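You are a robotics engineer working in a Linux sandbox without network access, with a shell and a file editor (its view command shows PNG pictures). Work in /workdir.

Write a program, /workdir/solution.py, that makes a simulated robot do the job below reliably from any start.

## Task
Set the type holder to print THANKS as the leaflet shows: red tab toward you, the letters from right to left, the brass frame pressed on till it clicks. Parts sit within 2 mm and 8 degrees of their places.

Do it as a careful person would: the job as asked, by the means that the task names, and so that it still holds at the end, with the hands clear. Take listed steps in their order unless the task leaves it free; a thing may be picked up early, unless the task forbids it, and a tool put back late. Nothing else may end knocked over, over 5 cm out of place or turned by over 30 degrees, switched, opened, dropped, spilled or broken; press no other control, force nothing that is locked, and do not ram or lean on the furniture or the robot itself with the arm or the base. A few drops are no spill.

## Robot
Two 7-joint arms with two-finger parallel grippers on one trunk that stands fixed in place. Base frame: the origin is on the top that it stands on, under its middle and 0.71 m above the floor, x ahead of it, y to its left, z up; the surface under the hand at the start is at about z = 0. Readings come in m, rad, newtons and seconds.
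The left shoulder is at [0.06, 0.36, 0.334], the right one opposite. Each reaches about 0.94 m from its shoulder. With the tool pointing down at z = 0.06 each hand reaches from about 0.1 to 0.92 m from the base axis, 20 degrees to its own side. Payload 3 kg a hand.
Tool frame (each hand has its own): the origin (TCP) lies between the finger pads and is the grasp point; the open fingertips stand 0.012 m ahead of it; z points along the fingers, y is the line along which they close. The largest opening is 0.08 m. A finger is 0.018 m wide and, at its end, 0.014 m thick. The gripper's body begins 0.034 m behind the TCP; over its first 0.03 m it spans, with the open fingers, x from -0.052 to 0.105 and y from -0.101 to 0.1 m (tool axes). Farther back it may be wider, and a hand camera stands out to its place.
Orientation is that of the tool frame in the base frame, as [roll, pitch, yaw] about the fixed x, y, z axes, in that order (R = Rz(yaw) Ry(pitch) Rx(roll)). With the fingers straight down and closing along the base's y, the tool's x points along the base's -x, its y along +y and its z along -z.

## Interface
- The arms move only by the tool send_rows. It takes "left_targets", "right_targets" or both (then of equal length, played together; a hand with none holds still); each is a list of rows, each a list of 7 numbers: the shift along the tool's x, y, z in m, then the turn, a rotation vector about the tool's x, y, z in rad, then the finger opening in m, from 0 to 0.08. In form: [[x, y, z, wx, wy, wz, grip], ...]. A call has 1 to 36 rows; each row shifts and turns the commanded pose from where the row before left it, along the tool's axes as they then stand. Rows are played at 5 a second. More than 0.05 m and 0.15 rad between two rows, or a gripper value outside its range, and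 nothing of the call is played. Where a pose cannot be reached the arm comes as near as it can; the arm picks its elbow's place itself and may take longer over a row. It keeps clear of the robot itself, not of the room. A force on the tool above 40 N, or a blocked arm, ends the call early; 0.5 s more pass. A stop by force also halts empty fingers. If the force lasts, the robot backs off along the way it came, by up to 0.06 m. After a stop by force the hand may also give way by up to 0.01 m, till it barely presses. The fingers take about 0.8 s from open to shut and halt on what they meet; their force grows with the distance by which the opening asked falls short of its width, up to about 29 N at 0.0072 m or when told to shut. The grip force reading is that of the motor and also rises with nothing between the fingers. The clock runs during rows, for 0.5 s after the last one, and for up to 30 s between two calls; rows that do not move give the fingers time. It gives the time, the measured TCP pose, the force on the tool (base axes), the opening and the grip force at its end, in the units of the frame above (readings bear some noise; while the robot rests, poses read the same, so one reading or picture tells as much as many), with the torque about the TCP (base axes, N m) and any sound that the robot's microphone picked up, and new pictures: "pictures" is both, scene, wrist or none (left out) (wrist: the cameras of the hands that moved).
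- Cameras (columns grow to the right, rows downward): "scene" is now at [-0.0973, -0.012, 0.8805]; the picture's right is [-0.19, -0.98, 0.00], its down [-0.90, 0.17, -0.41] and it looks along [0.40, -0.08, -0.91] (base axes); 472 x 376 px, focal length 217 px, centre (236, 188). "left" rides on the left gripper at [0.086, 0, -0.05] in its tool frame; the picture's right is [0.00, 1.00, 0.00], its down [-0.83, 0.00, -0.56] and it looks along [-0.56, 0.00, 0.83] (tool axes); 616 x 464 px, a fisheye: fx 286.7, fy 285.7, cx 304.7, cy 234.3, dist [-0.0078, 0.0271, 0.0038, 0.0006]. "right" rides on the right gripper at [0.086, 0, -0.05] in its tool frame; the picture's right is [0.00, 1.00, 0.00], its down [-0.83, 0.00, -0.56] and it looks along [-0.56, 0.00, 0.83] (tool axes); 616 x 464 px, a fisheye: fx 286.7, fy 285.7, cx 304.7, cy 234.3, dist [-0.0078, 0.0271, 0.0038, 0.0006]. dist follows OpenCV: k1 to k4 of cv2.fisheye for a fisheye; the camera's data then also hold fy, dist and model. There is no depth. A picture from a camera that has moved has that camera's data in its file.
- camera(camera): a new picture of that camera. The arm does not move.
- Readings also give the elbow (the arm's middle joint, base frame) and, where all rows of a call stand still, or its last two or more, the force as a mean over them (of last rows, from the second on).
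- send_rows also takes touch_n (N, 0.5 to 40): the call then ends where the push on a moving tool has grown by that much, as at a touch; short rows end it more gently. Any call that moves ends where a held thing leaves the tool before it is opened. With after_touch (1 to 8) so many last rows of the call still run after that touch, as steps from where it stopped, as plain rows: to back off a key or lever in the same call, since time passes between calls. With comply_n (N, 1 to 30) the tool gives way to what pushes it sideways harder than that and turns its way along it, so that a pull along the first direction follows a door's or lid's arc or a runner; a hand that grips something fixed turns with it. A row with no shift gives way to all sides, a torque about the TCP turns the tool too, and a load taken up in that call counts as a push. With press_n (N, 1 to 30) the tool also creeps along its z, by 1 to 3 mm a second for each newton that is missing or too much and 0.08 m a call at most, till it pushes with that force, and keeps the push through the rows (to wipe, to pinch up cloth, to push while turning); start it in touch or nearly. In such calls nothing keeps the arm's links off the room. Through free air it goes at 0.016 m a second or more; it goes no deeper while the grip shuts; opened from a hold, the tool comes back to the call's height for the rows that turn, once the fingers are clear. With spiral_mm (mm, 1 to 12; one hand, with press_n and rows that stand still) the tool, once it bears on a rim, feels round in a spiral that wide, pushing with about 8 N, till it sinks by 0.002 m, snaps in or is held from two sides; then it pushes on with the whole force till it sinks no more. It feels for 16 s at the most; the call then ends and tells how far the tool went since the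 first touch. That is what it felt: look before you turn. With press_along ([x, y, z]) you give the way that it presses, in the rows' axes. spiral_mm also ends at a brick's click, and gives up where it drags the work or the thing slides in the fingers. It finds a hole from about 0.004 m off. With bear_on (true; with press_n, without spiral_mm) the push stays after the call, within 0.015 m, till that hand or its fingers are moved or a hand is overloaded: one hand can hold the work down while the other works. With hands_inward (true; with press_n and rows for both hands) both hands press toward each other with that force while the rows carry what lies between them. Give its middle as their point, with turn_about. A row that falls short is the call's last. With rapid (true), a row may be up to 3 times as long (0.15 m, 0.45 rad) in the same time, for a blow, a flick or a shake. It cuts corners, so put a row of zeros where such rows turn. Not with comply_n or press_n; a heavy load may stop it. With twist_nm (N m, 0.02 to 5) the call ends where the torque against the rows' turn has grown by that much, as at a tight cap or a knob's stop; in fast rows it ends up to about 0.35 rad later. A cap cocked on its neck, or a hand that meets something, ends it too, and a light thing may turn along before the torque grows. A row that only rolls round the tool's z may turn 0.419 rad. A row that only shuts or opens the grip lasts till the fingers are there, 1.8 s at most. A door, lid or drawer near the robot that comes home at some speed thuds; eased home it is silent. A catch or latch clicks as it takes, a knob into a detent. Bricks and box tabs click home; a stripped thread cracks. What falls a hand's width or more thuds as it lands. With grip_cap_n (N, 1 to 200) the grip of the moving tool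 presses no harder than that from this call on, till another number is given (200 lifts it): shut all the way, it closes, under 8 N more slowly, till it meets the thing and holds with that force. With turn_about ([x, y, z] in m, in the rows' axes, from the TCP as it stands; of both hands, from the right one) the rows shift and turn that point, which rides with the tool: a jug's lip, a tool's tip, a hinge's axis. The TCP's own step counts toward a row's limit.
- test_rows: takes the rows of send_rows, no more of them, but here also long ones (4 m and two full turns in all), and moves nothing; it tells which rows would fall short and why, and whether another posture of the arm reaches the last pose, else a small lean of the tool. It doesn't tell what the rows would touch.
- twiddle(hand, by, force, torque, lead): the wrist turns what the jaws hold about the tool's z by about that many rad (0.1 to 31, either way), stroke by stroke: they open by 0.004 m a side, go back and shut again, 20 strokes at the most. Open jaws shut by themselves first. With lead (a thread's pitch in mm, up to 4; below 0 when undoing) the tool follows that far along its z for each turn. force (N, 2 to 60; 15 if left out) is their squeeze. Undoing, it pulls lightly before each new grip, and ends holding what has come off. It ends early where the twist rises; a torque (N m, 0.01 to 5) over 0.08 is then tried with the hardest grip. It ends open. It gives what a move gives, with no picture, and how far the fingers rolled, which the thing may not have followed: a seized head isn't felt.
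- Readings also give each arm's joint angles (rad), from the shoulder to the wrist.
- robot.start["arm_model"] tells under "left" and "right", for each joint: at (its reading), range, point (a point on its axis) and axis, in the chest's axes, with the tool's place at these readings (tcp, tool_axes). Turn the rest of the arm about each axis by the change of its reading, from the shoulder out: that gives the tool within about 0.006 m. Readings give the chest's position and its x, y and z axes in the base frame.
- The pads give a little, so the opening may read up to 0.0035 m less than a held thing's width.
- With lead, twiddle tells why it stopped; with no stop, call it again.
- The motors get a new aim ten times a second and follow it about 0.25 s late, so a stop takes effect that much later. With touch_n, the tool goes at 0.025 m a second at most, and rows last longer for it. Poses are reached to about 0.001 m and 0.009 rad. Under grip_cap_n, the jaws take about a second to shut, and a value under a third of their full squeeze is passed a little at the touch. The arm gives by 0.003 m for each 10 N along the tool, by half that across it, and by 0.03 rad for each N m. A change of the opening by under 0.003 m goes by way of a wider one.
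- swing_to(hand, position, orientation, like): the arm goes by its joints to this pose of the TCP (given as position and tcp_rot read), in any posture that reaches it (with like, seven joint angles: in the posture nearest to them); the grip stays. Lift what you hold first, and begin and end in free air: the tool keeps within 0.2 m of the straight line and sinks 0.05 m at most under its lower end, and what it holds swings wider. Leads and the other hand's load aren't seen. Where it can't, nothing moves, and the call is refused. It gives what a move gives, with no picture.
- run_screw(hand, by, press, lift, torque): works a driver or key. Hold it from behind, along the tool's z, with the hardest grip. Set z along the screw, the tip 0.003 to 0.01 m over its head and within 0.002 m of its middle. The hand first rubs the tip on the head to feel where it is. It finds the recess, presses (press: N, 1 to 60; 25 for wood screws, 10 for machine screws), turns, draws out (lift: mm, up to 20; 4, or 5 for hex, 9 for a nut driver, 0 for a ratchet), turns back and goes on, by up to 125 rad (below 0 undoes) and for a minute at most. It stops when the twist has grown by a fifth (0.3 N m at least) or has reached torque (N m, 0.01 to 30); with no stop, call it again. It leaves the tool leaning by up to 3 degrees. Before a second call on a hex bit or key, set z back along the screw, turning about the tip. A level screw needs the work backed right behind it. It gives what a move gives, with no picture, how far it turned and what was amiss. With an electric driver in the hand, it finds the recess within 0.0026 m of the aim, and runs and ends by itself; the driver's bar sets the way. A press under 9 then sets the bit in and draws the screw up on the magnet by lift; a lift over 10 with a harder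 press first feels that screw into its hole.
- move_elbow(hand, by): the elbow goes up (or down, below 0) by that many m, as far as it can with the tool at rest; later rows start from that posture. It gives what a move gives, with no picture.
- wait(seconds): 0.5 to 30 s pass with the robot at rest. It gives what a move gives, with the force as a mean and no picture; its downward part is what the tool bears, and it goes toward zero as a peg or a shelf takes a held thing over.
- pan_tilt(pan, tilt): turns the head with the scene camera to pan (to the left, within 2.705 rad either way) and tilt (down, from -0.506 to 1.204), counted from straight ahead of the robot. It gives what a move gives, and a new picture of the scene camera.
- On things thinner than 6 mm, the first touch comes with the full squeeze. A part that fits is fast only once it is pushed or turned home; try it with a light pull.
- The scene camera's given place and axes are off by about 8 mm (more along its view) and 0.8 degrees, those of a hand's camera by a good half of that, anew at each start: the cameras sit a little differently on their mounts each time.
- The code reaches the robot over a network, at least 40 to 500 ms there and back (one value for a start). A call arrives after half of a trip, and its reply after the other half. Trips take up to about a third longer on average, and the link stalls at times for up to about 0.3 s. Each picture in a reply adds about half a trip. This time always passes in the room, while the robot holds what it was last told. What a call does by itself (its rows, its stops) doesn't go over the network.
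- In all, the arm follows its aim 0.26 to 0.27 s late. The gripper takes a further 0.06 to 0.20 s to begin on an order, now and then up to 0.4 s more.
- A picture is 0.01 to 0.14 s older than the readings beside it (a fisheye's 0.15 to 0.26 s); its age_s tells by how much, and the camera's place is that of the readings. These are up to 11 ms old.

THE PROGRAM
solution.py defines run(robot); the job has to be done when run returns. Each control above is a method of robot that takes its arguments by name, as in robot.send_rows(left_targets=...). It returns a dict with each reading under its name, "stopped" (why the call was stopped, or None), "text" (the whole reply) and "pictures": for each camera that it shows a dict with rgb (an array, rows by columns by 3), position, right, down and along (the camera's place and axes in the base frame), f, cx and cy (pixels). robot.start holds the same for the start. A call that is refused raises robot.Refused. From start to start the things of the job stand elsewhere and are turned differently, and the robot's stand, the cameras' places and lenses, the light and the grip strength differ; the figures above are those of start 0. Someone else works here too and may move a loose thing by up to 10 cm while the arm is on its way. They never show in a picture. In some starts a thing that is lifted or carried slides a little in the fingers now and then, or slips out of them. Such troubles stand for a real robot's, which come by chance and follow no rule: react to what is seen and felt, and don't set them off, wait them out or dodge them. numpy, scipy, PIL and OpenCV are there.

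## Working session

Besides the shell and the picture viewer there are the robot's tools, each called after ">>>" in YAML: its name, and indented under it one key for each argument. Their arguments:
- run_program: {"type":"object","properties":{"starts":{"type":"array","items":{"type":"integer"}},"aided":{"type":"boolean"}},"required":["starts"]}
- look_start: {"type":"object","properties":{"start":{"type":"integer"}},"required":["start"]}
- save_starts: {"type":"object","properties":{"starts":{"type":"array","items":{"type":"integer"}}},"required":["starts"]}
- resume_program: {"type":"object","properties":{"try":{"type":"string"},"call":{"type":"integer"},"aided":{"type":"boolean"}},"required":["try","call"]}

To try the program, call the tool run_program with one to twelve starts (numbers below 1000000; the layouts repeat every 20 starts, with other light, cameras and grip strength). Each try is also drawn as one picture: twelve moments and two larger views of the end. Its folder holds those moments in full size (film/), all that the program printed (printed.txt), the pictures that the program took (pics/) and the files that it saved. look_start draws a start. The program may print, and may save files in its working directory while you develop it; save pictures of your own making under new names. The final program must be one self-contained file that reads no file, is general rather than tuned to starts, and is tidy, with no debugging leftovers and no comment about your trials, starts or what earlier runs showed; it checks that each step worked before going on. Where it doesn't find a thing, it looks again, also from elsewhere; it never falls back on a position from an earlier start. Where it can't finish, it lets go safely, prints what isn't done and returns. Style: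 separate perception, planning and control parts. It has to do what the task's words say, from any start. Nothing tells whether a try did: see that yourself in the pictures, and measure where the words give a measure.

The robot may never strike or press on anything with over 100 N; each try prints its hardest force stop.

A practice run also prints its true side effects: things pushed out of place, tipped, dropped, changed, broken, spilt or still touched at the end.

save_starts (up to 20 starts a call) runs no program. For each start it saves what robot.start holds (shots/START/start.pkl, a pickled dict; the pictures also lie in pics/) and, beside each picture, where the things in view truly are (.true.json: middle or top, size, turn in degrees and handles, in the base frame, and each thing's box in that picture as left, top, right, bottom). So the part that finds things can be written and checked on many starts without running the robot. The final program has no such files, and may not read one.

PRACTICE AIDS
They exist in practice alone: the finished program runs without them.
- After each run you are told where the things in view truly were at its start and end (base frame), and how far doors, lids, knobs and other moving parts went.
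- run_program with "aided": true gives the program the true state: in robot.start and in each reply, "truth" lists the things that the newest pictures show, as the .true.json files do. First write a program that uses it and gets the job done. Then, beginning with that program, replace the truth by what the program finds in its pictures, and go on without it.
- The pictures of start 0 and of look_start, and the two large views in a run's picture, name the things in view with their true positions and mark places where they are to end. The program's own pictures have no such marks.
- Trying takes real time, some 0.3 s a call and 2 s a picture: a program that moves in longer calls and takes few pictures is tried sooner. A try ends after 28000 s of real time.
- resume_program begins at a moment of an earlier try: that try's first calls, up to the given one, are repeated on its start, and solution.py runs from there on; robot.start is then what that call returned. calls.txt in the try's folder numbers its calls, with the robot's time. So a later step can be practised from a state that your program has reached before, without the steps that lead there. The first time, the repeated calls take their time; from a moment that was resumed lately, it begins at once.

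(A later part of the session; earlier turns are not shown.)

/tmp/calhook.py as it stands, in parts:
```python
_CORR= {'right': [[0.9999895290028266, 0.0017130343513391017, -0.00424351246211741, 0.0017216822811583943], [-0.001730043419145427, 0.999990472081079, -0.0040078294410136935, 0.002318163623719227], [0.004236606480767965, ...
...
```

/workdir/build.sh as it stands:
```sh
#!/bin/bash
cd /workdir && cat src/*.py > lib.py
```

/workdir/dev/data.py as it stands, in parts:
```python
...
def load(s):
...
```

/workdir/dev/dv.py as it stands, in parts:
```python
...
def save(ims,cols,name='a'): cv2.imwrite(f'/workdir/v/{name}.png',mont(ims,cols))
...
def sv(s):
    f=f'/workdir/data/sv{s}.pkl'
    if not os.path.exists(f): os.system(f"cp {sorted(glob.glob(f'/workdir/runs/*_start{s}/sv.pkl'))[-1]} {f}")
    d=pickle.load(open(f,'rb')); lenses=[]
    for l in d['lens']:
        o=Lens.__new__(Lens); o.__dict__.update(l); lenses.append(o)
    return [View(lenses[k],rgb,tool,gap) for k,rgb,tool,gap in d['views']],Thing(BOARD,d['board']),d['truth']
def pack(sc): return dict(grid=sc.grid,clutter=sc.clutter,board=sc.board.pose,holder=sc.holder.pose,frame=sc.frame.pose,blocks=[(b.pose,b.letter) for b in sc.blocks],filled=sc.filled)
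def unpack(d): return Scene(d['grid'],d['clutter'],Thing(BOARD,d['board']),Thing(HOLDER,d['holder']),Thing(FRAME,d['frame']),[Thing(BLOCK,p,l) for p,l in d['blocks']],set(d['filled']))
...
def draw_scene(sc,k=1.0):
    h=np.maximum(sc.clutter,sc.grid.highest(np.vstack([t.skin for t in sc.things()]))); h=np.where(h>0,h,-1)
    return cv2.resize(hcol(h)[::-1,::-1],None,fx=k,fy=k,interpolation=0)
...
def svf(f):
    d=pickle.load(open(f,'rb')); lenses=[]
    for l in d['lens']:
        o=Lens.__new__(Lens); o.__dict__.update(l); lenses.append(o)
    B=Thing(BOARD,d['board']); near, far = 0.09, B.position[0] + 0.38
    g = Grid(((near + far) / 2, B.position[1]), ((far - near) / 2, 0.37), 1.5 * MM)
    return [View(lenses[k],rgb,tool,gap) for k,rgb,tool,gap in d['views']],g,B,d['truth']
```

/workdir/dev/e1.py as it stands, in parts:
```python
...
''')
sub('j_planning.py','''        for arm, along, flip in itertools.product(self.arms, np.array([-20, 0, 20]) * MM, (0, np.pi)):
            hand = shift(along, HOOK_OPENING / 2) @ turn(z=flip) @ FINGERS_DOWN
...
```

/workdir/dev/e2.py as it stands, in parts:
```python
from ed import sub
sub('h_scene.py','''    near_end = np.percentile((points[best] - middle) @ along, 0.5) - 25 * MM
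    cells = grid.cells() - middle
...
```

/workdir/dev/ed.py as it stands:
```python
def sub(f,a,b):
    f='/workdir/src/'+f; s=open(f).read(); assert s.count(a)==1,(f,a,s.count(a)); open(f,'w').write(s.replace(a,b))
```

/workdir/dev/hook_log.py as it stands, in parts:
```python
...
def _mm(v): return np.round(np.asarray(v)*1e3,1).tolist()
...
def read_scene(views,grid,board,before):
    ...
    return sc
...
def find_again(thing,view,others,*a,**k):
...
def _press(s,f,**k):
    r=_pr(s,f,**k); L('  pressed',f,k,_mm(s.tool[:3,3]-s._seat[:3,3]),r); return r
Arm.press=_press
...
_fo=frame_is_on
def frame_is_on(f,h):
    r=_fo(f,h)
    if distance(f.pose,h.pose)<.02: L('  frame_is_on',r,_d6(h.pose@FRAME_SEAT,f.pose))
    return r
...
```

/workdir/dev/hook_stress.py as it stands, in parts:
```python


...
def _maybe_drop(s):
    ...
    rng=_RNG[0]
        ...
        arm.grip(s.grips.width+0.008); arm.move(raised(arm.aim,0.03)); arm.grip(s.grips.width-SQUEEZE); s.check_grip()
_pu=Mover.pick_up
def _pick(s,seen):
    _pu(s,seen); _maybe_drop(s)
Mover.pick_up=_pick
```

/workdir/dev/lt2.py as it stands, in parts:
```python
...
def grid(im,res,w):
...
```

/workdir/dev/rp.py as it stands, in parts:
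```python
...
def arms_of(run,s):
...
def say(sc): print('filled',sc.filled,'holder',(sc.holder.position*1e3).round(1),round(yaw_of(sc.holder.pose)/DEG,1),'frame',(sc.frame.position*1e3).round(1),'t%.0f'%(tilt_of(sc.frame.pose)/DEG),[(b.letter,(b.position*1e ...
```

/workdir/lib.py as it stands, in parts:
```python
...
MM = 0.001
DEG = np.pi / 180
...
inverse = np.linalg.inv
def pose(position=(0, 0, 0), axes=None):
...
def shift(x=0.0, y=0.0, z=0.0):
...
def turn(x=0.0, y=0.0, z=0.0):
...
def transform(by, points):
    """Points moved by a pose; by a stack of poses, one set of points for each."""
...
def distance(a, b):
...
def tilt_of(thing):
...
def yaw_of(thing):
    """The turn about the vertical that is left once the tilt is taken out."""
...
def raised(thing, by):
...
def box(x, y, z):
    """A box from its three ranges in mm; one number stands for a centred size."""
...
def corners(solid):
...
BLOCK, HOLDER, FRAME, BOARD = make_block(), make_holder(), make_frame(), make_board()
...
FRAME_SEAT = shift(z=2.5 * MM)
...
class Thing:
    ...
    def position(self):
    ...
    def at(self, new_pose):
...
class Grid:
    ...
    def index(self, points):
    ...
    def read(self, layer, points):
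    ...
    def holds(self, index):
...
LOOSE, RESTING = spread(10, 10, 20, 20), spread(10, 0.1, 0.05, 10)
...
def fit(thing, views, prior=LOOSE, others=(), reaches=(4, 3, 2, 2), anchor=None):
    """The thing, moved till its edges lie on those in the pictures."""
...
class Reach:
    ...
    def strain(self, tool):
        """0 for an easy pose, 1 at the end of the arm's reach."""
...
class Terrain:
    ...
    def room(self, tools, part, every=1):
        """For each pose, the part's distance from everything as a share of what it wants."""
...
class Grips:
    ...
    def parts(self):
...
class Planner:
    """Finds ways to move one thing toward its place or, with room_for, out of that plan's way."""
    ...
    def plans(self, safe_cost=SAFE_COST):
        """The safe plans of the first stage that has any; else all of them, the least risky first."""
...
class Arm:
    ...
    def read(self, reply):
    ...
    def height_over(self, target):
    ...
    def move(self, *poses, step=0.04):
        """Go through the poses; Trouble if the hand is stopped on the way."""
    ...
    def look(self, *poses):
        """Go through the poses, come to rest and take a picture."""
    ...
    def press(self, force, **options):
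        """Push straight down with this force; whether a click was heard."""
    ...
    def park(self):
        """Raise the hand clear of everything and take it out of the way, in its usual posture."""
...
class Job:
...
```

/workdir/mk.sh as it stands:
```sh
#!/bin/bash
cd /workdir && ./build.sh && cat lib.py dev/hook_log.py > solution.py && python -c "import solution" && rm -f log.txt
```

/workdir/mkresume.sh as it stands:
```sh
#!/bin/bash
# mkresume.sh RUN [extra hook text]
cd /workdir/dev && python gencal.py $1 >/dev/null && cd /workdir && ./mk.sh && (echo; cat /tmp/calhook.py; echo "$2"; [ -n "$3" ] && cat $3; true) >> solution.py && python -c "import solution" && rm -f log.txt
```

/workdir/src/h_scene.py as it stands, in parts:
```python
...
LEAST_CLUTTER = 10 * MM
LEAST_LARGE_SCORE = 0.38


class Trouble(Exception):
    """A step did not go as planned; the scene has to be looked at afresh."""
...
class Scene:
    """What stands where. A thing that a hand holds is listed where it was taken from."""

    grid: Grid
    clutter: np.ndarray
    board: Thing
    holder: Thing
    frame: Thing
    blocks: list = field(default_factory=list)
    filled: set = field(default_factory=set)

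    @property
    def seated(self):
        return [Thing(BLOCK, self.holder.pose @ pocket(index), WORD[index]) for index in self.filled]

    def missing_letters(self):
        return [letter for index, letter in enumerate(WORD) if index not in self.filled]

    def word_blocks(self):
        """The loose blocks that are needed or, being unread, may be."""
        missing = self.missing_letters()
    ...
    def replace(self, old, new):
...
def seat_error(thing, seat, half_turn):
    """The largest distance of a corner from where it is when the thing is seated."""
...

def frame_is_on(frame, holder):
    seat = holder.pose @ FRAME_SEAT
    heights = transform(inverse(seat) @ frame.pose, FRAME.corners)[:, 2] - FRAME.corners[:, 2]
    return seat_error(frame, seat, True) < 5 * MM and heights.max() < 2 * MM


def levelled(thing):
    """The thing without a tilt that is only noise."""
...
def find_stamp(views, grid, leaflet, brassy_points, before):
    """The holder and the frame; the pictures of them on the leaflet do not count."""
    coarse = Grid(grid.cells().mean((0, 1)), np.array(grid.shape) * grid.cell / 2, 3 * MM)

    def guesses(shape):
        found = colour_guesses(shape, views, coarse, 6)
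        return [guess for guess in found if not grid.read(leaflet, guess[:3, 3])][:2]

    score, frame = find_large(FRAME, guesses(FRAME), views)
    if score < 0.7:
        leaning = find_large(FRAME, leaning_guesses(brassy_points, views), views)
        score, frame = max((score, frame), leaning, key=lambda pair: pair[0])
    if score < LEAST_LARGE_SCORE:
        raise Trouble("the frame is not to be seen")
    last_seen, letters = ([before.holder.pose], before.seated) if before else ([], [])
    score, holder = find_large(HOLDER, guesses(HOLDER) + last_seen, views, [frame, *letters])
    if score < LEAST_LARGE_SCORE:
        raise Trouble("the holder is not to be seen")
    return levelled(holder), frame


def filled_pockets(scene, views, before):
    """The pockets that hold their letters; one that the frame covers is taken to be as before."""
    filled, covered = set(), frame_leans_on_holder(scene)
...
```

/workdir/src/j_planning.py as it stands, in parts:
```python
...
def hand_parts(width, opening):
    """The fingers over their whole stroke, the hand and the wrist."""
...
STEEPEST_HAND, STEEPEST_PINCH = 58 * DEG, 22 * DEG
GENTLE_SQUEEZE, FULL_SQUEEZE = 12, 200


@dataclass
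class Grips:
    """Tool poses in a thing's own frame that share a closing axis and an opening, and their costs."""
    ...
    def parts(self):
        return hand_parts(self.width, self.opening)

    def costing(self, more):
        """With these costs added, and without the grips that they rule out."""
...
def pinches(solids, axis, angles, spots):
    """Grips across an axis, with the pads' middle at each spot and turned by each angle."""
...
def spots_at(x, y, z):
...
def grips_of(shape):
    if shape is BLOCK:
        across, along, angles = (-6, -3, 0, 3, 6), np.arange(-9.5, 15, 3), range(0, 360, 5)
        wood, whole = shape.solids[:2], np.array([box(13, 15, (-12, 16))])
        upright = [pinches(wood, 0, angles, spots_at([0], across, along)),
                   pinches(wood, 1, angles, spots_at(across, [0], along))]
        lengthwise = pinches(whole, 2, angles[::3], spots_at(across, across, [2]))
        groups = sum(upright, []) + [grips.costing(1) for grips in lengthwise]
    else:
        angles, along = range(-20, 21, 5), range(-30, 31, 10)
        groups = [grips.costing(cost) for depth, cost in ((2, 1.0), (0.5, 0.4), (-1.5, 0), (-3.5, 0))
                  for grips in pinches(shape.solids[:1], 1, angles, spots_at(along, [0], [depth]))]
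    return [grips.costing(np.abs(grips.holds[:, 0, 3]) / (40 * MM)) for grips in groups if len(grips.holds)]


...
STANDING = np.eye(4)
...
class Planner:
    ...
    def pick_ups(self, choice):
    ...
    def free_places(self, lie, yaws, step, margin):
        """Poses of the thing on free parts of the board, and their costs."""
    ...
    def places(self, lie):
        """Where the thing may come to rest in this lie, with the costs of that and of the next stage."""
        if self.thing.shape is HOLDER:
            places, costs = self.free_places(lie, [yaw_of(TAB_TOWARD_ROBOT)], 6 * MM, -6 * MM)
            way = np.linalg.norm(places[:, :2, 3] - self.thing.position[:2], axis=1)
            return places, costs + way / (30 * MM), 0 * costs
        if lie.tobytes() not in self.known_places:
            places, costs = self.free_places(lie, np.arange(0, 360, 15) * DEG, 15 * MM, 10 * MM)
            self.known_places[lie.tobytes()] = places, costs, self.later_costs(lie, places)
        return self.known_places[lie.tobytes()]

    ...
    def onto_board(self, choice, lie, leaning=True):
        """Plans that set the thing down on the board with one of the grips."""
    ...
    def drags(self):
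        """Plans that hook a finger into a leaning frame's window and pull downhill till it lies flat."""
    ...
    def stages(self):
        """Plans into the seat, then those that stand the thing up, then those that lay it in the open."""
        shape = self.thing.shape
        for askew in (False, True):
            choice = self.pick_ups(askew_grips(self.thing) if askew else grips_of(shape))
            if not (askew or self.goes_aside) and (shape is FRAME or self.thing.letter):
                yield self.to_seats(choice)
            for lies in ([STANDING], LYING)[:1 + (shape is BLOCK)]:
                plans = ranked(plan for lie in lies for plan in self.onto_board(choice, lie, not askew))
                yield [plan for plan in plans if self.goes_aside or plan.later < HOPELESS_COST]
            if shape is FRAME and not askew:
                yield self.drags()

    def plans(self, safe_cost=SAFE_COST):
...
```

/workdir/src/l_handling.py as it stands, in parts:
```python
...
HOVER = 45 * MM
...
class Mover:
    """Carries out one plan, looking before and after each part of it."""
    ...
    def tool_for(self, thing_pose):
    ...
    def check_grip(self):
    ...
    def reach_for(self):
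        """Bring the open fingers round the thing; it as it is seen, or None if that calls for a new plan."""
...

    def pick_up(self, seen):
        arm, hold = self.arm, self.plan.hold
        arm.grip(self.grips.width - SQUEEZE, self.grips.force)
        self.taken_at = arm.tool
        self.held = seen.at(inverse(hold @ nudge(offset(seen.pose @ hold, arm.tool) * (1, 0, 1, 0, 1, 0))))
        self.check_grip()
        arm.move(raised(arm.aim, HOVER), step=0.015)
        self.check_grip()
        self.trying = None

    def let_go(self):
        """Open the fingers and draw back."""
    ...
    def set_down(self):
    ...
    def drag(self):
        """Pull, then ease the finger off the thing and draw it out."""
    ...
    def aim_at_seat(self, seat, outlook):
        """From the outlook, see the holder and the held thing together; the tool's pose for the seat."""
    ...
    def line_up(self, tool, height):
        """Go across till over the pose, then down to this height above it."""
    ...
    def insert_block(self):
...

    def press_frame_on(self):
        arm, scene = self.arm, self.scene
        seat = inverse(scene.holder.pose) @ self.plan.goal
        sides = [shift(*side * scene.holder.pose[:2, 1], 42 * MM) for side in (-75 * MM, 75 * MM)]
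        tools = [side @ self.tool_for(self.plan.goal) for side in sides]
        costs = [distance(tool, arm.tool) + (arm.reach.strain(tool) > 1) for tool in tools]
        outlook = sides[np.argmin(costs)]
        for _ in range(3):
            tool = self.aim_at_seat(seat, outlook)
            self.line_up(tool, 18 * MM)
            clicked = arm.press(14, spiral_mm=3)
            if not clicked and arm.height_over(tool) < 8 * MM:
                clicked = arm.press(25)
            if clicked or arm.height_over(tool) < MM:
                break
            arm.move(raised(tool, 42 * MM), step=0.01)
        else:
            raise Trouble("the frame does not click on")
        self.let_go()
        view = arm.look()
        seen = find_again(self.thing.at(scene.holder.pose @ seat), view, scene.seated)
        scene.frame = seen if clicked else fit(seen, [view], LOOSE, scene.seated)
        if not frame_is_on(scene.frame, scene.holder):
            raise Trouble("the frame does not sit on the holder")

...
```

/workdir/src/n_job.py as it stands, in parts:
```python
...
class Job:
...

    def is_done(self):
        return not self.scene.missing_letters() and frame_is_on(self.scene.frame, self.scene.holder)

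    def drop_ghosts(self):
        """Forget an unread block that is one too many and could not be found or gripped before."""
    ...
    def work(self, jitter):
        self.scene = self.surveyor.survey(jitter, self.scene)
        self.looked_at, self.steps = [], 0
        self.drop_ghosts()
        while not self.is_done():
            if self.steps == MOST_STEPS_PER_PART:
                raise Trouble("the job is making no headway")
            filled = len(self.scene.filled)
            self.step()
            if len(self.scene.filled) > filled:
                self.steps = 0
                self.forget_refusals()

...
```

```bash
cd /workdir; export OMP_NUM_THREADS=1; cat > /tmp/e3.py <<'EOF'
import sys; sys.path.insert(0,'/workdir/dev')
from ed import sub
# --- perception
sub('h_scene.py','''    filled: set = field(default_factory=set)

''','''    filled: set = field(default_factory=set)
    frame_is_pressed: bool = False

''')
sub('h_scene.py','''def frame_is_on(frame, holder):
    seat = holder.pose @ FRAME_SEAT
    heights = transform(inverse(seat) @ frame.pose, FRAME.corners)[:, 2] - FRAME.corners[:, 2]
    return seat_error(frame, seat, True) < 5 * MM and heights.max() < 2 * MM
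''','''def frame_is_on(frame, holder, play):
    """The frame lies round the letters, no corner more than play above its seat."""
    seat = holder.pose @ FRAME_SEAT
    heights = transform(inverse(seat) @ frame.pose, FRAME.corners)[:, 2] - FRAME.corners[:, 2]
    return seat_error(frame, seat, True) < play + 3 * MM and heights.max() < play
''')
sub('h_scene.py','''LEAST_LARGE_SCORE = 0.38
''','''LEAST_LARGE_SCORE = 0.38
PRESSED_ON, LOOSELY_ON = 2 * MM, 6 * MM
''')
sub('h_scene.py','''    last_seen, letters = ([before.holder.pose], before.seated) if before else ([], [])
''','''    last_seen, letters = ([before.holder.pose], before.seated) if before else ([], [])
    if letters and frame_is_on(frame, before.holder, LOOSELY_ON):
        return before.holder, frame
''')
sub('h_scene.py','''        raise Trouble("the holder is not to be seen")
    return levelled(holder), frame
''','''        raise Trouble("the holder is not to be seen")
    # Only the tab tells the holder's ends apart, and the frame may hide it.
    if letters and holder.pose[:3, 0] @ before.holder.pose[:3, 0] < 0:
        holder = holder.at(holder.pose @ turn(z=np.pi))
    return levelled(holder), frame
''')
# --- planning
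sub('j_planning.py','''        groups = [grips.costing(cost) for depth, cost in ((2, 1.0), (0.5, 0.4), (-1.5, 0), (-3.5, 0))
                  for grips in pinches(shape.solids[:1], 1, angles, spots_at(along, [0], [depth]))]
    return [grips.costing(np.abs(grips.holds[:, 0, 3]) / (40 * MM)) for grips in groups if len(grips.holds)]
''','''        groups = [grips.costing(cost) for depth, cost in PAD_HEIGHTS
                  for grips in pinches(shape.solids[:1], 1, angles, spots_at(along, [0], [depth]))]
    return [grips.costing(np.abs(grips.holds[:, 0, 3]) / (40 * MM)) for grips in groups if len(grips.holds)]


@functools.cache
def rail_grips():
    """Grips on one of the frame's four rails, with a finger in its window."""
    groups = []
    for sign, (depth, cost) in itertools.product((1, -1), [(3.2, 1.5), *PAD_HEIGHTS]):
        side, end = (np.sort(rail * (sign, sign, 1), axis=0) for rail in (SIDE_RAIL, END_RAIL))
        spots = spots_at((-20, 0, 20), [side[:, 1].mean() / MM], [depth])
        groups += [grips.costing(cost) for grips in pinches(side[None], 1, (-15, 0, 15), spots)[1:]]
        spots = spots_at([end[:, 0].mean() / MM], [0], [depth])
        groups += [grips.costing(cost + 1) for grips in pinches(end[None], 0, (-8, 0, 8), spots)[:1]]
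    return [grips for grips in groups if len(grips.holds)]
''')
sub('j_planning.py','''GENTLE_SQUEEZE, FULL_SQUEEZE = 12, 200
''','''GENTLE_SQUEEZE, FULL_SQUEEZE = 12, 200
# Heights in mm of the pads' middle over the top of the holder or the frame, and their costs.
PAD_HEIGHTS = [(2, 1.0), (0.5, 0.4), (-1.5, 0), (-3.5, 0)]
SIDE_RAIL, END_RAIL = box(166, (10.9, 27), (-14.5, 0)), box((69.4, 83), 54, (-14.5, 0))
''')
sub('j_planning.py','''            if shape is FRAME and not askew:
                yield self.drags()
''','''            if shape is FRAME and not askew:
                yield self.onto_board(self.pick_ups(rail_grips()), STANDING)
''')
# --- control
sub('l_handling.py','''    def pick_up(self, seen):
        arm, hold = self.arm, self.plan.hold
''','''    def take_hold(self, seen):
        arm, hold = self.arm, self.plan.hold
''')
sub('l_handling.py','''        self.check_grip()
        arm.move(raised(arm.aim, HOVER), step=0.015)
        self.check_grip()
''','''        self.check_grip()

    def lift(self):
        self.arm.move(raised(self.arm.aim, HOVER), step=0.015)
        self.check_grip()
''')
s=open('/workdir/src/l_handling.py').read()
i=s.index('    def press_frame_on(self):')
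s=s[:i]+'''    def press_home(self, tool):
        """Press the frame down toward this pose and, if it goes home, let go and look; whether it did."""
        arm, scene = self.arm, self.scene
        clicked = arm.press(14, spiral_mm=3)
        if not clicked and arm.height_over(tool) < 8 * MM:
            clicked = arm.press(25)
        if not clicked and arm.height_over(tool) > MM:
            return False
        pressed = self.thing.at(tool @ self.held.pose)
        self.let_go()
        view = arm.look()
        seen = find_again(pressed, view, scene.seated)
        scene.frame = seen if clicked else fit(seen, [view], LOOSE, scene.seated)
        if not frame_is_on(scene.frame, scene.holder, PRESSED_ON):
            raise Trouble("the frame does not sit on the holder")
        scene.frame_is_pressed = True
        return True

    def put_frame_on(self):
        arm, scene = self.arm, self.scene
        seat = inverse(scene.holder.pose) @ self.plan.goal
        sides = [shift(*side * scene.holder.pose[:2, 1], 42 * MM) for side in (-75 * MM, 75 * MM)]
        tools = [side @ self.tool_for(self.plan.goal) for side in sides]
        costs = [distance(tool, arm.tool) + (arm.reach.strain(tool) > 1) for tool in tools]
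        outlook = sides[np.argmin(costs)]
        for _ in range(3):
            tool = self.aim_at_seat(seat, outlook)
            self.line_up(tool, 18 * MM)
            if self.press_home(tool):
                return
            arm.move(raised(tool, 42 * MM), step=0.01)
        raise Trouble("the frame does not click on")

    def carry_out(self):
        seen = self.reach_for()
        if not seen:
            return
        if self.plan.is_drag:
            self.drag()
            return
        self.take_hold(seen)
        lies_loosely_on = seen.shape is FRAME and frame_is_on(seen, self.scene.holder, LOOSELY_ON)
        if lies_loosely_on and not self.plan.stages_left and self.press_home(self.tool_for(self.plan.goal)):
            return
        self.lift()
        if self.plan.stages_left:
            self.set_down()
        elif self.thing.shape is BLOCK:
            self.insert_block()
        else:
            self.put_frame_on()
'''
open('/workdir/src/l_handling.py','w').write(s)
sub('n_job.py','''    def is_done(self):
        return not self.scene.missing_letters() and frame_is_on(self.scene.frame, self.scene.holder)

''','')
sub('n_job.py','''        while not self.is_done():''','''        while not self.scene.frame_is_pressed:''')
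EOF
python /tmp/e3.py; ./build.sh
python - <<'EOF'
import re
s=open('/workdir/dev/hook_log.py').read()
s=s.replace("def frame_is_on(f,h):\n    r=_fo(f,h)","def frame_is_on(f,h,p):\n    r=_fo(f,h,p)")
s=s.replace("_mm(s.tool[:3,3]-s._seat[:3,3]),r); return r","_mm(s.tool[:3,3]-getattr(s,'_seat',s.tool)[:3,3]),r); return r")
s+='''
_ph=Mover.press_home
def _phome(s,tool):
    s.arm._seat=tool; return _ph(s,tool)
Mover.press_home=_phome
'''
open('/workdir/dev/hook_log.py','w').write(s)
s=open('/workdir/dev/hook_stress.py').read()
s=s.replace("_pu=Mover.pick_up\ndef _pick(s,seen):\n    _pu(s,seen); _maybe_drop(s)\nMover.pick_up=_pick","_pu=Mover.lift\ndef _pick(s):\n    _pu(s); _maybe_drop(s)\nMover.lift=_pick")
open('/workdir/dev/hook_stress.py','w').write(s)
EOF
cd dev; cat > t47.py <<'EOF'
from rp import *
import re,types
from multiprocessing import Pool
def one(a):
    s,f=a; out=f'/tmp/fs_{s}_{f}'
    V,g,B,tr=svf(f'/workdir/runs/050_start{s}/{f}')
    ps=sorted(glob.glob(f'/workdir/runs/050_start{s}/p*.pkl')); d=[pickle.load(open(p,'rb')) for p in ps]; d=[x for x in d if len(x['filled'])==6][0]
    before=Scene(None,None,B,Thing(HOLDER,d['holder']),None,[],set(range(6)))
    try: sc=read_scene(V,g,B,before)
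    except Trouble as e: return s,f,str(e)
    pickle.dump(pack(sc),open(out,'wb')); return s,f,'ok'
jobs=[]
for s in (0,1,2,3,4,5,6,7,8,17):
    n=0;seen=False
    log=open(f'/workdir/runs/050_start{s}/log.txt').read().split('\n'); drop=False
    for l in log:
        if 'DROPPED' in l: drop=True
        if 'SCENE' in l or 'is not to be seen' in l:
            n+=1
            if drop: jobs.append((s,f'sv{n}.pkl'))
print(len(jobs))
with Pool(4) as p: print([r for r in p.map(one,jobs) if r[2]!='ok'])
EOF
nproc; time python t47.py
```

```text
1
34
[]
real	4m40.008s
user	8m41.895s
sys	0m4.204s
```

```bash
cd /workdir/dev; export OMP_NUM_THREADS=1; cat > t48.py <<'EOF'
from rp import *
import sys
last={}
for f in sorted(glob.glob('/tmp/fs_*.pkl'),key=lambda f:(int(f.split('_')[1]),int(f.split('sv')[1][:-4]))):
    s=int(f.split('_')[1]); sc=unpack(pickle.load(open(f,'rb')))
    head=f"{f[8:-4]} n{len(sc.filled)} H{(sc.holder.position[:2]*1e3).round().tolist()} {yaw_of(sc.holder.pose)/DEG:.0f} F{(sc.frame.position*1e3).round().tolist()} t{tilt_of(sc.frame.pose)/DEG:.0f} on={frame_is_on(sc.frame,sc.holder,LOOSELY_ON)}"
    arms=arms_of('045_start117',s); pl=Planner(sc,arms,sc.frame)
    r=pl.onto_board(pl.pick_ups(rail_grips()),STANDING); ps=pl.plans()
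    d=lambda p:f"{p.arm.side[0]} w{p.grips.width*1e3:.0f} c{p.cost:.1f} l{p.later:.1f} left{p.stages_left} hold{(p.hold[:3,3]*1e3).round(1).tolist()}"
    print(head,'| rail',r and d(r[0]),'| best',ps and d(ps[0])[:26],flush=True)
EOF
time python t48.py
```

```text
0_sv3 n6 H[230.0, -52.0] -86 F[201.0, -54.0, 42.0] t46 on=False | rail [] | best []
0_sv4 n6 H[231.0, -52.0] -87 F[177.0, -55.0, 40.0] t89 on=False | rail [] | best []
0_sv5 n6 H[231.0, -51.0] -87 F[178.0, -55.0, 40.0] t89 on=False | rail [] | best []
0_sv6 n6 H[231.0, -51.0] -87 F[192.0, -54.0, 38.0] t91 on=False | rail [] | best []
1_sv2 n6 H[237.0, -63.0] -93 F[205.0, -62.0, 42.0] t47 on=False | rail [] | best []
1_sv3 n6 H[238.0, -63.0] -93 F[202.0, -61.0, 42.0] t46 on=False | rail [] | best []
1_sv4 n6 H[238.0, -62.0] -93 F[238.0, -63.0, 37.0] t1 on=True | rail [] | best r w54 c1.4 l0.0 left0 hold
2_sv3 n6 H[251.0, 59.0] -90 F[250.0, 60.0, 38.0] t1 on=True | rail [] | best []
2_sv4 n6 H[250.0, 60.0] -90 F[309.0, 61.0, 39.0] t32 on=False | rail r w14 c2.2 l0.9 left1 hold[-76.2, -0.5, 2.0] | best r w14 c2.2 l0.9 left1 hold
2_sv5 n6 H[250.0, 60.0] -90 F[309.0, 62.0, 39.0] t32 on=False | rail r w14 c2.2 l0.9 left1 hold[-76.2, -0.5, 2.0] | best r w14 c2.2 l0.9 left1 hold
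2_sv6 n6 H[250.0, 60.0] -90 F[309.0, 61.0, 39.0] t32 on=False | rail r w14 c2.2 l0.9 left1 hold[-76.2, -0.5, 2.0] | best r w14 c2.2 l0.9 left1 hold
3_sv4 n6 H[260.0, -93.0] -90 F[250.0, -93.0, 46.0] t33 on=False | rail [] | best l w54 c2.7 l0.0 left0 hold
3_sv5 n6 H[260.0, -93.0] -90 F[199.0, -96.0, 27.0] t0 on=False | rail l w16 c1.5 l0.9 left1 hold[20.0, 19.0, 2.0] | best l w16 c1.5 l0.9 left1 hold
3_sv6 n6 H[261.0, -93.0] -90 F[199.0, -96.0, 27.0] t0 on=False | rail l w16 c1.5 l0.9 left1 hold[20.0, 19.0, 2.0] | best l w16 c1.5 l0.9 left1 hold
3_sv7 n6 H[260.0, -93.0] -90 F[199.0, -96.0, 27.0] t0 on=False | rail l w16 c1.5 l0.9 left1 hold[20.0, 19.0, 2.0] | best l w16 c1.5 l0.9 left1 hold
4_sv2 n6 H[253.0, -46.0] -91 F[200.0, -44.0, 30.0] t8 on=False | rail r w14 c2.8 l8.0 left1 hold[76.2, 0.0, 2.0] | best r w14 c2.8 l8.0 left1 hold
4_sv3 n6 H[253.0, -46.0] -91 F[199.0, -44.0, 30.0] t8 on=False | rail r w14 c2.8 l8.0 left1 hold[76.2, 0.0, 2.0] | best r w14 c2.8 l8.0 left1 hold
4_sv4 n6 H[253.0, -46.0] -91 F[199.0, -44.0, 30.0] t8 on=False | rail r w14 c2.8 l8.0 left1 hold[76.2, 0.0, 2.0] | best r w14 c2.8 l8.0 left1 hold
5_sv4 n6 H[312.0, 164.0] -90 F[312.0, 164.0, 38.0] t1 on=True | rail [] | best r w54 c1.1 l0.0 left0 hold
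5_sv5 n6 H[312.0, 164.0] -90 F[312.0, 164.0, 38.0] t1 on=True | rail [] | best r w54 c1.1 l0.0 left0 hold
6_sv2 n6 H[250.0, 10.0] -90 F[250.0, 11.0, 36.0] t0 on=True | rail [] | best r w54 c1.1 l0.0 left0 hold
6_sv3 n6 H[250.0, 10.0] -90 F[250.0, 10.0, 37.0] t1 on=True | rail [] | best r w54 c1.1 l0.0 left0 hold
7_sv3 n6 H[249.0, 60.0] -90 F[238.0, 59.0, 46.0] t33 on=False | rail [] | best r w54 c2.8 l0.0 left0 hold
7_sv4 n6 H[249.0, 60.0] -90 F[216.0, 57.0, 41.0] t46 on=False | rail r w14 c4.2 l8.0 left1 hold[-76.2, 0.5, 2.0] | best r w14 c4.2 l8.0 left1 hold
7_sv5 n6 H[250.0, 59.0] -90 F[250.0, 60.0, 38.0] t1 on=True | rail [] | best r w54 c1.1 l0.0 left0 hold
7_sv6 n6 H[250.0, 59.0] -90 F[250.0, 59.0, 38.0] t1 on=True | rail [] | best r w54 c1.1 l0.0 left0 hold
7_sv7 n6 H[250.0, 59.0] -90 F[250.0, 60.0, 38.0] t0 on=True | rail [] | best r w54 c1.1 l0.0 left0 hold
8_sv3 n6 H[295.0, 5.0] -91 F[256.0, 6.0, 37.0] t25 on=False | rail l w14 c2.9 l8.0 left1 hold[76.2, 0.5, 2.0] | best l w14 c2.9 l8.0 left1 hold
8_sv4 n6 H[296.0, 5.0] -91 F[295.0, 6.0, 38.0] t1 on=True | rail [] | best r w54 c1.8 l0.0 left0 hold
8_sv5 n6 H[296.0, 5.0] -91 F[295.0, 6.0, 38.0] t1 on=True | rail [] | best r w54 c1.8 l0.0 left0 hold
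8_sv6 n6 H[296.0, 5.0] -91 F[296.0, 6.0, 38.0] t1 on=True | rail [] | best r w54 c1.6 l0.0 left0 hold
17_sv2 n6 H[250.0, 58.0] -90 F[196.0, 55.0, 31.0] t8 on=False | rail r w14 c2.8 l8.0 left1 hold[-76.2, 0.0, 2.0] | best r w14 c2.8 l8.0 left1 hold
17_sv3 n6 H[250.0, 58.0] -90 F[196.0, 55.0, 30.0] t9 on=False | rail r w14 c2.8 l8.0 left1 hold[-76.2, 0.0, 2.0] | best r w14 c2.8 l8.0 left1 hold
17_sv4 n6 H[250.0, 58.0] -90 F[196.0, 55.0, 31.0] t8 on=False | rail r w14 c2.8 l8.0 left1 hold[-76.2, 0.0, 2.0] | best r w14 c2.8 l8.0 left1 hold
real	0m12.913s
user	0m12.579s
sys	0m0.208s
```

```bash
cd /workdir/dev; export OMP_NUM_THREADS=1; cat > t49.py <<'EOF'
from rp import *
ims=[]
for n in ('2_sv3','0_sv3','4_sv2'):
    sc=unpack(pickle.load(open(f'/tmp/fs_{n}.pkl','rb'))); say(sc)
    im=draw_scene(sc,1); c=sc.grid.index(sc.holder.position[None])[0]; h,w=sc.grid.shape
    i,j=h-1-c[0],w-1-c[1]; im=cv2.copyMakeBorder(im,200,200,200,200,0); ims.append(cv2.resize(im[i+200-130:i+200+90,j+200-110:j+200+110],None,fx=2,fy=2,interpolation=0))
    arms=arms_of('045_start117',int(n[0])); pl=Planner(sc,arms,sc.frame)
    if n=='0_sv3':
        for g in rail_grips():
            if g.width<.015:
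                T=sc.frame.pose@g.holds; print((g.holds[0,:3,3]*1e3).round(1),[pl.terrain.room(T,p).round(2).tolist() for p in g.parts[:2]])
save(ims,3)
EOF
python t49.py
```

```text
filled {0, 1, 2, 3, 4, 5} holder [250.6  59.   34. ] -90.1 frame [250.3  59.5  38.1] t1 [('E', [330.0, 90.0, 24.0]), ('L', [393.0, 30.0, 24.0])]
filled {0, 1, 2, 3, 4, 5} holder [230.5 -51.7  34. ] -86.5 frame [200.9 -53.5  41.9] t46 [('L', [379.0, -72.0, 24.0]), ('E', [312.0, -17.0, 24.0])]
[76.2 -0.5  6.7] [[0.5799999833106995, 0.5799999833106995, 0.6899999976158142, 0.6899999976158142, 0.7400000095367432, 0.7400000095367432], [0.0, 1.6100000143051147, 0.17000000178813934, 2.559999942779541, 1.75, 3.5199999809265137]]
[76.2 -0.5  5.5] [[0.3700000047683716, 0.3700000047683716, 0.27000001072883606, 0.27000001072883606, 0.5199999809265137, 0.5199999809265137], [0.0, 1.5299999713897705, 0.07999999821186066, 2.4800000190734863, 1.6699999570846558, 3.440000057220459]]
[76.2 -0.5  4. ] [[0.10000000149011612, 0.10000000149011612, 0.0, 0.0, 0.20000000298023224, 0.20000000298023224], [0.0, 1.4199999570846558, 0.0, 2.369999885559082, 1.559999942779541, 3.3399999141693115]]
[76.2 -0.5  2. ] [[0.0, 0.0, 0.0, 0.0, 0.0, 0.0], [0.0, 1.2899999618530273, 0.0, 2.240000009536743, 1.3200000524520874, 3.200000047683716]]
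[76.2 -0.5 -0. ] [[0.0, 0.0, 0.0, 0.0, 0.0, 0.0], [0.0, 1.149999976158142, 0.0, 2.0999999046325684, 1.2899999618530273, 3.059999942779541]]
[-76.2  -0.5   6.7] [[0.5799999833106995, 0.5799999833106995, 0.7400000095367432, 0.7400000095367432, 0.8199999928474426, 0.8199999928474426], [0.0, 1.6399999856948853, 0.20999999344348907, 2.5899999141693115, 1.7899999618530273, 3.559999942779541]]
[-76.2  -0.5   5.5] [[0.47999998927116394, 0.47999998927116394, 0.3199999928474426, 0.3199999928474426, 0.5899999737739563, 0.5899999737739563], [0.0, 1.559999942779541, 0.11999999731779099, 2.509999990463257, 1.7100000381469727, 3.4700000286102295]]
[-76.2  -0.5   4. ] [[0.17000000178813934, 0.17000000178813934, 0.20000000298023224, 0.20000000298023224, 0.20000000298023224, 0.20000000298023224], [0.0, 1.4500000476837158, 0.019999999552965164, 2.4100000858306885, 1.600000023841858, 3.369999885559082]]
[-76.2  -0.5   2. ] [[0.0, 0.0, 0.0, 0.0, 0.0, 0.0], [0.0, 1.3200000524520874, 0.0, 2.2699999809265137, 1.3300000429153442, 3.2300000190734863]]
[-76.2  -0.5  -0. ] [[0.0, 0.0, 0.0, 0.0, 0.0, 0.0], [0.0, 1.1799999475479126, 0.0, 2.130000114440918, 1.309999942779541, 3.0899999141693115]]
filled {0, 1, 2, 3, 4, 5} holder [252.7 -46.   34. ] -91.1 frame [199.6 -43.8  30. ] t8 [('E', [334.0, -17.0, 24.0]), ('L', [396.0, -77.0, 24.0])]
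```

View /workdir/v/a.png

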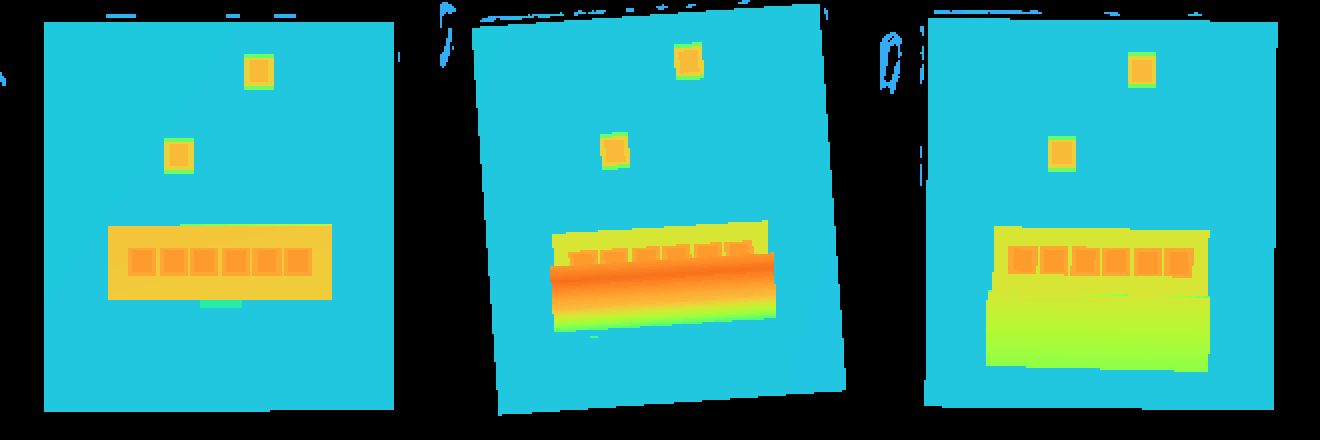

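```bash
cd /workdir; export OMP_NUM_THREADS=1; cat > /tmp/e4.py <<'EOF'
import sys; sys.path.insert(0,'/workdir/dev')
from ed import sub
sub('j_planning.py','''        return hand_parts(self.width, self.opening)
''','''        return hand_parts(min(self.width + 3 * MM, self.opening), self.opening)
''')
sub('j_planning.py','''            places, costs = self.free_places(lie, np.arange(0, 360, 15) * DEG, 15 * MM, 10 * MM)
''','''            margin = 10 * MM if self.thing.shape is BLOCK else -12 * MM
            places, costs = self.free_places(lie, np.arange(0, 360, 15) * DEG, 15 * MM, margin)
''')
EOF
python /tmp/e4.py; ./build.sh; cd dev; time python t48.py | grep -v "on=True.*best . w54 c[01]"; cat ../src/i_reach.py
```

```text
0_sv3 n6 H[230.0, -52.0] -86 F[201.0, -54.0, 42.0] t46 on=False | rail r w14 c4.9 l0.8 left1 hold[-76.2, 0.5, 5.5] | best r w14 c4.9 l0.8 left1 hold
0_sv4 n6 H[231.0, -52.0] -87 F[177.0, -55.0, 40.0] t89 on=False | rail [] | best []
0_sv5 n6 H[231.0, -51.0] -87 F[178.0, -55.0, 40.0] t89 on=False | rail [] | best []
0_sv6 n6 H[231.0, -51.0] -87 F[192.0, -54.0, 38.0] t91 on=False | rail [] | best []
1_sv2 n6 H[237.0, -63.0] -93 F[205.0, -62.0, 42.0] t47 on=False | rail r w14 c3.5 l0.7 left1 hold[76.2, -0.5, 4.0] | best r w14 c3.5 l0.7 left1 hold
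1_sv3 n6 H[238.0, -63.0] -93 F[202.0, -61.0, 42.0] t46 on=False | rail [] | best []
2_sv4 n6 H[250.0, 60.0] -90 F[309.0, 61.0, 39.0] t32 on=False | rail l w14 c1.8 l0.6 left1 hold[-76.2, -0.5, 2.0] | best l w14 c1.8 l0.6 left1 hold
2_sv5 n6 H[250.0, 60.0] -90 F[309.0, 62.0, 39.0] t32 on=False | rail l w14 c1.8 l0.6 left1 hold[-76.2, -0.5, 2.0] | best l w14 c1.8 l0.6 left1 hold
2_sv6 n6 H[250.0, 60.0] -90 F[309.0, 61.0, 39.0] t32 on=False | rail r w14 c2.2 l0.5 left1 hold[-76.2, -0.5, 2.0] | best r w14 c2.2 l0.5 left1 hold
3_sv4 n6 H[260.0, -93.0] -90 F[250.0, -93.0, 46.0] t33 on=False | rail [] | best l w54 c2.3 l0.0 left0 hold
3_sv5 n6 H[260.0, -93.0] -90 F[199.0, -96.0, 27.0] t0 on=False | rail l w16 c1.1 l0.5 left1 hold[20.0, 19.0, 2.0] | best l w16 c1.1 l0.5 left1 hold
3_sv6 n6 H[261.0, -93.0] -90 F[199.0, -96.0, 27.0] t0 on=False | rail l w16 c1.1 l0.5 left1 hold[20.0, 19.0, 2.0] | best l w16 c1.1 l0.5 left1 hold
3_sv7 n6 H[260.0, -93.0] -90 F[199.0, -96.0, 27.0] t0 on=False | rail l w16 c1.1 l0.5 left1 hold[20.0, 19.0, 2.0] | best l w16 c1.1 l0.5 left1 hold
4_sv2 n6 H[253.0, -46.0] -91 F[200.0, -44.0, 30.0] t8 on=False | rail r w14 c2.0 l0.6 left1 hold[76.2, 0.0, 2.0] | best r w14 c2.0 l0.6 left1 hold
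4_sv3 n6 H[253.0, -46.0] -91 F[199.0, -44.0, 30.0] t8 on=False | rail r w14 c2.0 l0.6 left1 hold[76.2, 0.0, 2.0] | best r w14 c2.0 l0.6 left1 hold
4_sv4 n6 H[253.0, -46.0] -91 F[199.0, -44.0, 30.0] t8 on=False | rail r w14 c2.0 l0.6 left1 hold[76.2, 0.0, 2.0] | best r w14 c2.0 l0.6 left1 hold
7_sv3 n6 H[249.0, 60.0] -90 F[238.0, 59.0, 46.0] t33 on=False | rail [] | best r w54 c2.6 l0.0 left0 hold
7_sv4 n6 H[249.0, 60.0] -90 F[216.0, 57.0, 41.0] t46 on=False | rail r w14 c3.5 l0.6 left1 hold[-76.2, 0.5, 2.0] | best r w14 c3.5 l0.6 left1 hold
8_sv3 n6 H[295.0, 5.0] -91 F[256.0, 6.0, 37.0] t25 on=False | rail l w14 c1.7 l0.5 left1 hold[76.2, 0.5, 2.0] | best l w14 c1.7 l0.5 left1 hold
17_sv2 n6 H[250.0, 58.0] -90 F[196.0, 55.0, 31.0] t8 on=False | rail l w14 c2.1 l0.6 left1 hold[-76.2, -0.5, 2.0] | best l w14 c2.1 l0.6 left1 hold
17_sv3 n6 H[250.0, 58.0] -90 F[196.0, 55.0, 30.0] t9 on=False | rail l w14 c1.6 l0.6 left1 hold[-76.2, -0.5, 2.0] | best l w14 c1.6 l0.6 left1 hold
17_sv4 n6 H[250.0, 58.0] -90 F[196.0, 55.0, 31.0] t8 on=False | rail l w14 c1.6 l0.6 left1 hold[-76.2, -0.5, 2.0] | best l w14 c1.6 l0.6 left1 hold
# =============================================================================
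# Planning: where an arm can go
# =============================================================================
class Reach:
    """A rough model of an arm's reach, for ranking poses and for turning the right way round."""

    WRIST_BACK, WRIST_ASIDE = 0.207, 0.088

    def __init__(self, start, side):
        chest = pose(start["chest position"], np.transpose(start["chest axes"]))
        shoulders = {name: transform(chest, start["arm_model"][name]["point"][1])
                     for name in ("left", "right")}
        self.shoulder = shoulders.pop(side)
        self.other_shoulder, = shoulders.values()
        self.outward = 1 if side == "left" else -1
        self.refused = []

    def bearing(self, tool):
        way = tool[..., :3, 3] - self.shoulder
        return np.arctan2(way[..., 1], way[..., 0])

    def easy_yaw(self, tool):
        """The hand's yaw at this place with the last joint in the middle of its range."""
        return self.bearing(tool) - self.outward * 45 * DEG

    def yaw(self, tool):
        easy = self.easy_yaw(tool)
        return easy + wrap(yaw_of(tool @ FINGERS_DOWN) - easy)

    def straight_posture(self, tool):
        """Rough joint angles for a high pose, with the elbow over the line from shoulder to hand."""
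        first, last = -self.outward * (self.bearing(tool) - np.array([0, self.yaw(tool)]))
        return np.r_[first, np.array([-20, 0, 120, 0, 80]) * DEG, last]

    def strain(self, tool):
        """0 for an easy pose, 1 at the end of the arm's reach."""
        along = tool[..., :3, 2]
        back = tool[..., :3, 3] - self.WRIST_BACK * along
        inward = (self.shoulder - back) * (1, 1, 0)
        aside = unit(inward - along * (inward * along).sum(-1, keepdims=True))
        span = np.linalg.norm(back + self.WRIST_ASIDE * aside - self.shoulder, axis=-1)
        twist = np.abs(self.yaw(tool) - self.easy_yaw(tool)) / DEG
        apart = np.linalg.norm((back - self.other_shoulder)[..., :2], axis=-1)
        return np.max([0 * span, (0.3 - span) / 0.08, (span - 0.62) / 0.08, (twist - 105) / 35,
                       (0.32 - apart) / 0.13, (0.2 - back[..., 0]) / 0.15], 0)

    def cost(self, tool):
        """A cost for the strain; infinite near the poses that the arm is known not to reach."""
        strain = self.strain(tool)
        for refused in self.refused:
            strain = np.where((np.abs(tool - refused) < (0.2, 0.2, 0.2, 0.025)).all((-1, -2)), np.inf, strain)
        return np.where(strain < 1.15, 1.5 * strain ** 2, np.inf)

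    def stages(self, start, end, step, angle):
        """Poses on the way to the end, the last one included; the way bends round the shoulder."""
        ways = np.array([start[:3, 3], end[:3, 3]]) - self.shoulder
        radii, bearings = np.hypot(*ways.T[:2]), np.arctan2(ways[:, 1], ways[:, 0])
        length = np.linalg.norm([np.ptp(radii), np.ptp(bearings) * radii.max(), np.ptp(ways[:, 2])])
        yaws = np.array([self.yaw(start), self.yaw(end)])
        tilts = np.array([offset(turn(z=yaw), tool @ FINGERS_DOWN)[3:]
                          for yaw, tool in zip(yaws, (start, end))])
        turning = np.hypot(yaws[1] - yaws[0], np.linalg.norm(tilts[1] - tilts[0]))
        count = int(np.ceil(max(length / step, turning / angle, 1)))
        shares = [np.array([1 - share, share]) for share in np.arange(1, count + 1) / count]
        places = [pose(self.shoulder) @ turn(z=share @ bearings) @ shift(share @ radii, 0, share @ ways[:, 2])
                  for share in shares]
        return [pose(place[:3, 3]) @ turn(z=share @ yaws) @ turn(*share @ tilts) @ FINGERS_DOWN
                for place, share in zip(places, shares)]

    def parking(self):
        return tool_pose((self.shoulder[0] + 0.28, self.shoulder[1] + self.outward * 0.24, 0.42))


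def camera_at(lens_mount, eye, yaw, pitch):
    """The tool pose that puts the camera at the eye."""
    tool = tool_pose((0, 0, 0), yaw, pitch)
    return placed(tool, eye - transform(tool, lens_mount[:3, 3]))


def aimed_at(lens_mount, target, yaw, pitch, away):
    """The tool pose from which the camera looks straight at the target."""
    along = (tool_pose((0, 0, 0), yaw, pitch) @ lens_mount)[:3, 2]
    return camera_at(lens_mount, target - away * along, yaw, pitch)


real	0m16.415s
user	0m16.096s
sys	0m0.313s
```

```bash
cd /workdir; export OMP_NUM_THREADS=1; cat > dev/gencal.py <<'EOF'
import sys
from rp import *
run=sys.argv[1]; d=pickle.load(open(f'/workdir/runs/{run}/sv.pkl','rb'))
corr={k:(inverse(l['given_mount'])@l['mount']).tolist() for k,l in zip(('right','left'),d['lens'])}
P=[pickle.load(open(p,'rb')) for p in sorted(glob.glob(f'/workdir/runs/{run}/p*.pkl'))]; P=[x for x in P if len(x['filled'])==6][0]
sys.stdout=open('/tmp/calhook.py','w')
print('_CORR=',corr)
print('_BOARD=np.array(',d['board'].tolist(),'); _H=np.array(',P['holder'].tolist(),')')
print('''
_ji=Job.__init__
def _jinit(s,robot):
    _ji(s,robot); s.surveyor.board=Thing(BOARD,_BOARD)
    s.scene=Scene(None,None,s.surveyor.board,Thing(HOLDER,_H),None,[],set(range(6)))
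    for a in s.arms:
        a.park(); l=a.look().lens; l.mount=l.given_mount@np.array(_CORR[a.side]); l.calibrated=True
Job.__init__=_jinit
''')
EOF
./mkresume.sh 050_start0 "MOST_SURVEYS=3"; sed -n 360,364p runs/050_start0/calls.txt
```

```text
360 644.5 s send_rows
361 645.5 s send_rows
362 647.1 s send_rows
363 651.1 s send_rows
364 665.1 s test_rows
```

>>> resume_program:
  try: "050_start0"
  call: 363
  aided: true

```text
start 0: the program ran to its end; ended at 852 s after 100 calls; force stops 0; side effects: none; picture: runs/051_start0/film.png
truly, at the start (base frame, m): type holder middle [0.23, -0.052, 0.023], turned -86.0 degrees; letter t block middle [0.467, 0.093, 0.014], turned 44.0 degrees; letter h block middle [0.222, -0.178, 0.026], turned -130.0 degrees; letter a block middle [0.457, -0.025, 0.014], turned -88.0 degrees; letter n block middle [0.468, -0.08, 0.014], turned -73.0 degrees; letter k block middle [0.298, 0.109, 0.01], turned 99.0 degrees; letter s block middle [0.46, -0.132, 0.014], turned 100.0 degrees; brass frame middle [0.159, -0.057, 0.02], turned -86.0 degrees; stamp leaflet middle [0.637, 0.089, 0.133], turned -90.0 degrees; flask lid middle [0.717, -0.188, 0.147], turned -90.0 degrees; phone stand middle [0.402, -0.273, 0.037], turned -114.0 degrees; olive gel pen cap middle [0.4, 0.114, 0.004], turned 81.0 degrees; vacuum flask middle [0.717, -0.188, 0.073], turned -90.0 degrees; letter l block middle [0.38, -0.072, 0.026], turned -86.0 degrees; letter e block middle [0.313, -0.017, 0.026], turned -86.0 degrees; frosted gel pen cap middle [0.319, 0.137, 0.004], turned -102.0 degrees
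truly, at the end (base frame, m): type holder middle [0.226, -0.052, 0.023], turned -87.0 degrees; letter t block middle [0.235, -0.11, 0.036], turned -87.0 degrees; letter h block middle [0.233, -0.086, 0.036], turned -87.0 degrees; letter a block middle [0.232, -0.063, 0.036], turned -86.0 degrees; letter n block middle [0.231, -0.04, 0.036], turned -87.0 degrees; letter k block middle [0.229, -0.017, 0.036], turned -87.0 degrees; letter s block middle [0.227, 0.006, 0.036], turned 93.0 degrees; brass frame middle [0.207, -0.053, 0.037], turned -86.0 degrees; pen holder middle [0.427, 0.526, 0.051], turned -83.0 degrees; wooden pen tray middle [0.235, -0.6, 0.012], turned 0.0 degrees; grey rollerball pen middle [0.284, 0.515, 0.005], turned -92.0 degrees; wiping cloth middle [0.475, -0.62, 0.001], its own corners [[0.376, -0.512, 0.001], [0.365, -0.705, 0.003], [0.561, -0.719, 0.004], [0.573, -0.525, 0.003]], 100% lying open; olive gel pen middle [0.283, 0.479, 0.004], turned -94.0 degrees; aqua click pen middle [0.35, 0.456, 0.005], turned -104.0 degrees; thick black marker middle [0.282, 0.453, 0.008], turned -97.0 degrees
Looking again: the fingers met something beside the frame
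Looking again: the fingers met something beside the frame
Looking again: there is no way to take the frame
Not done: letters not set: none; the frame is not on.
```

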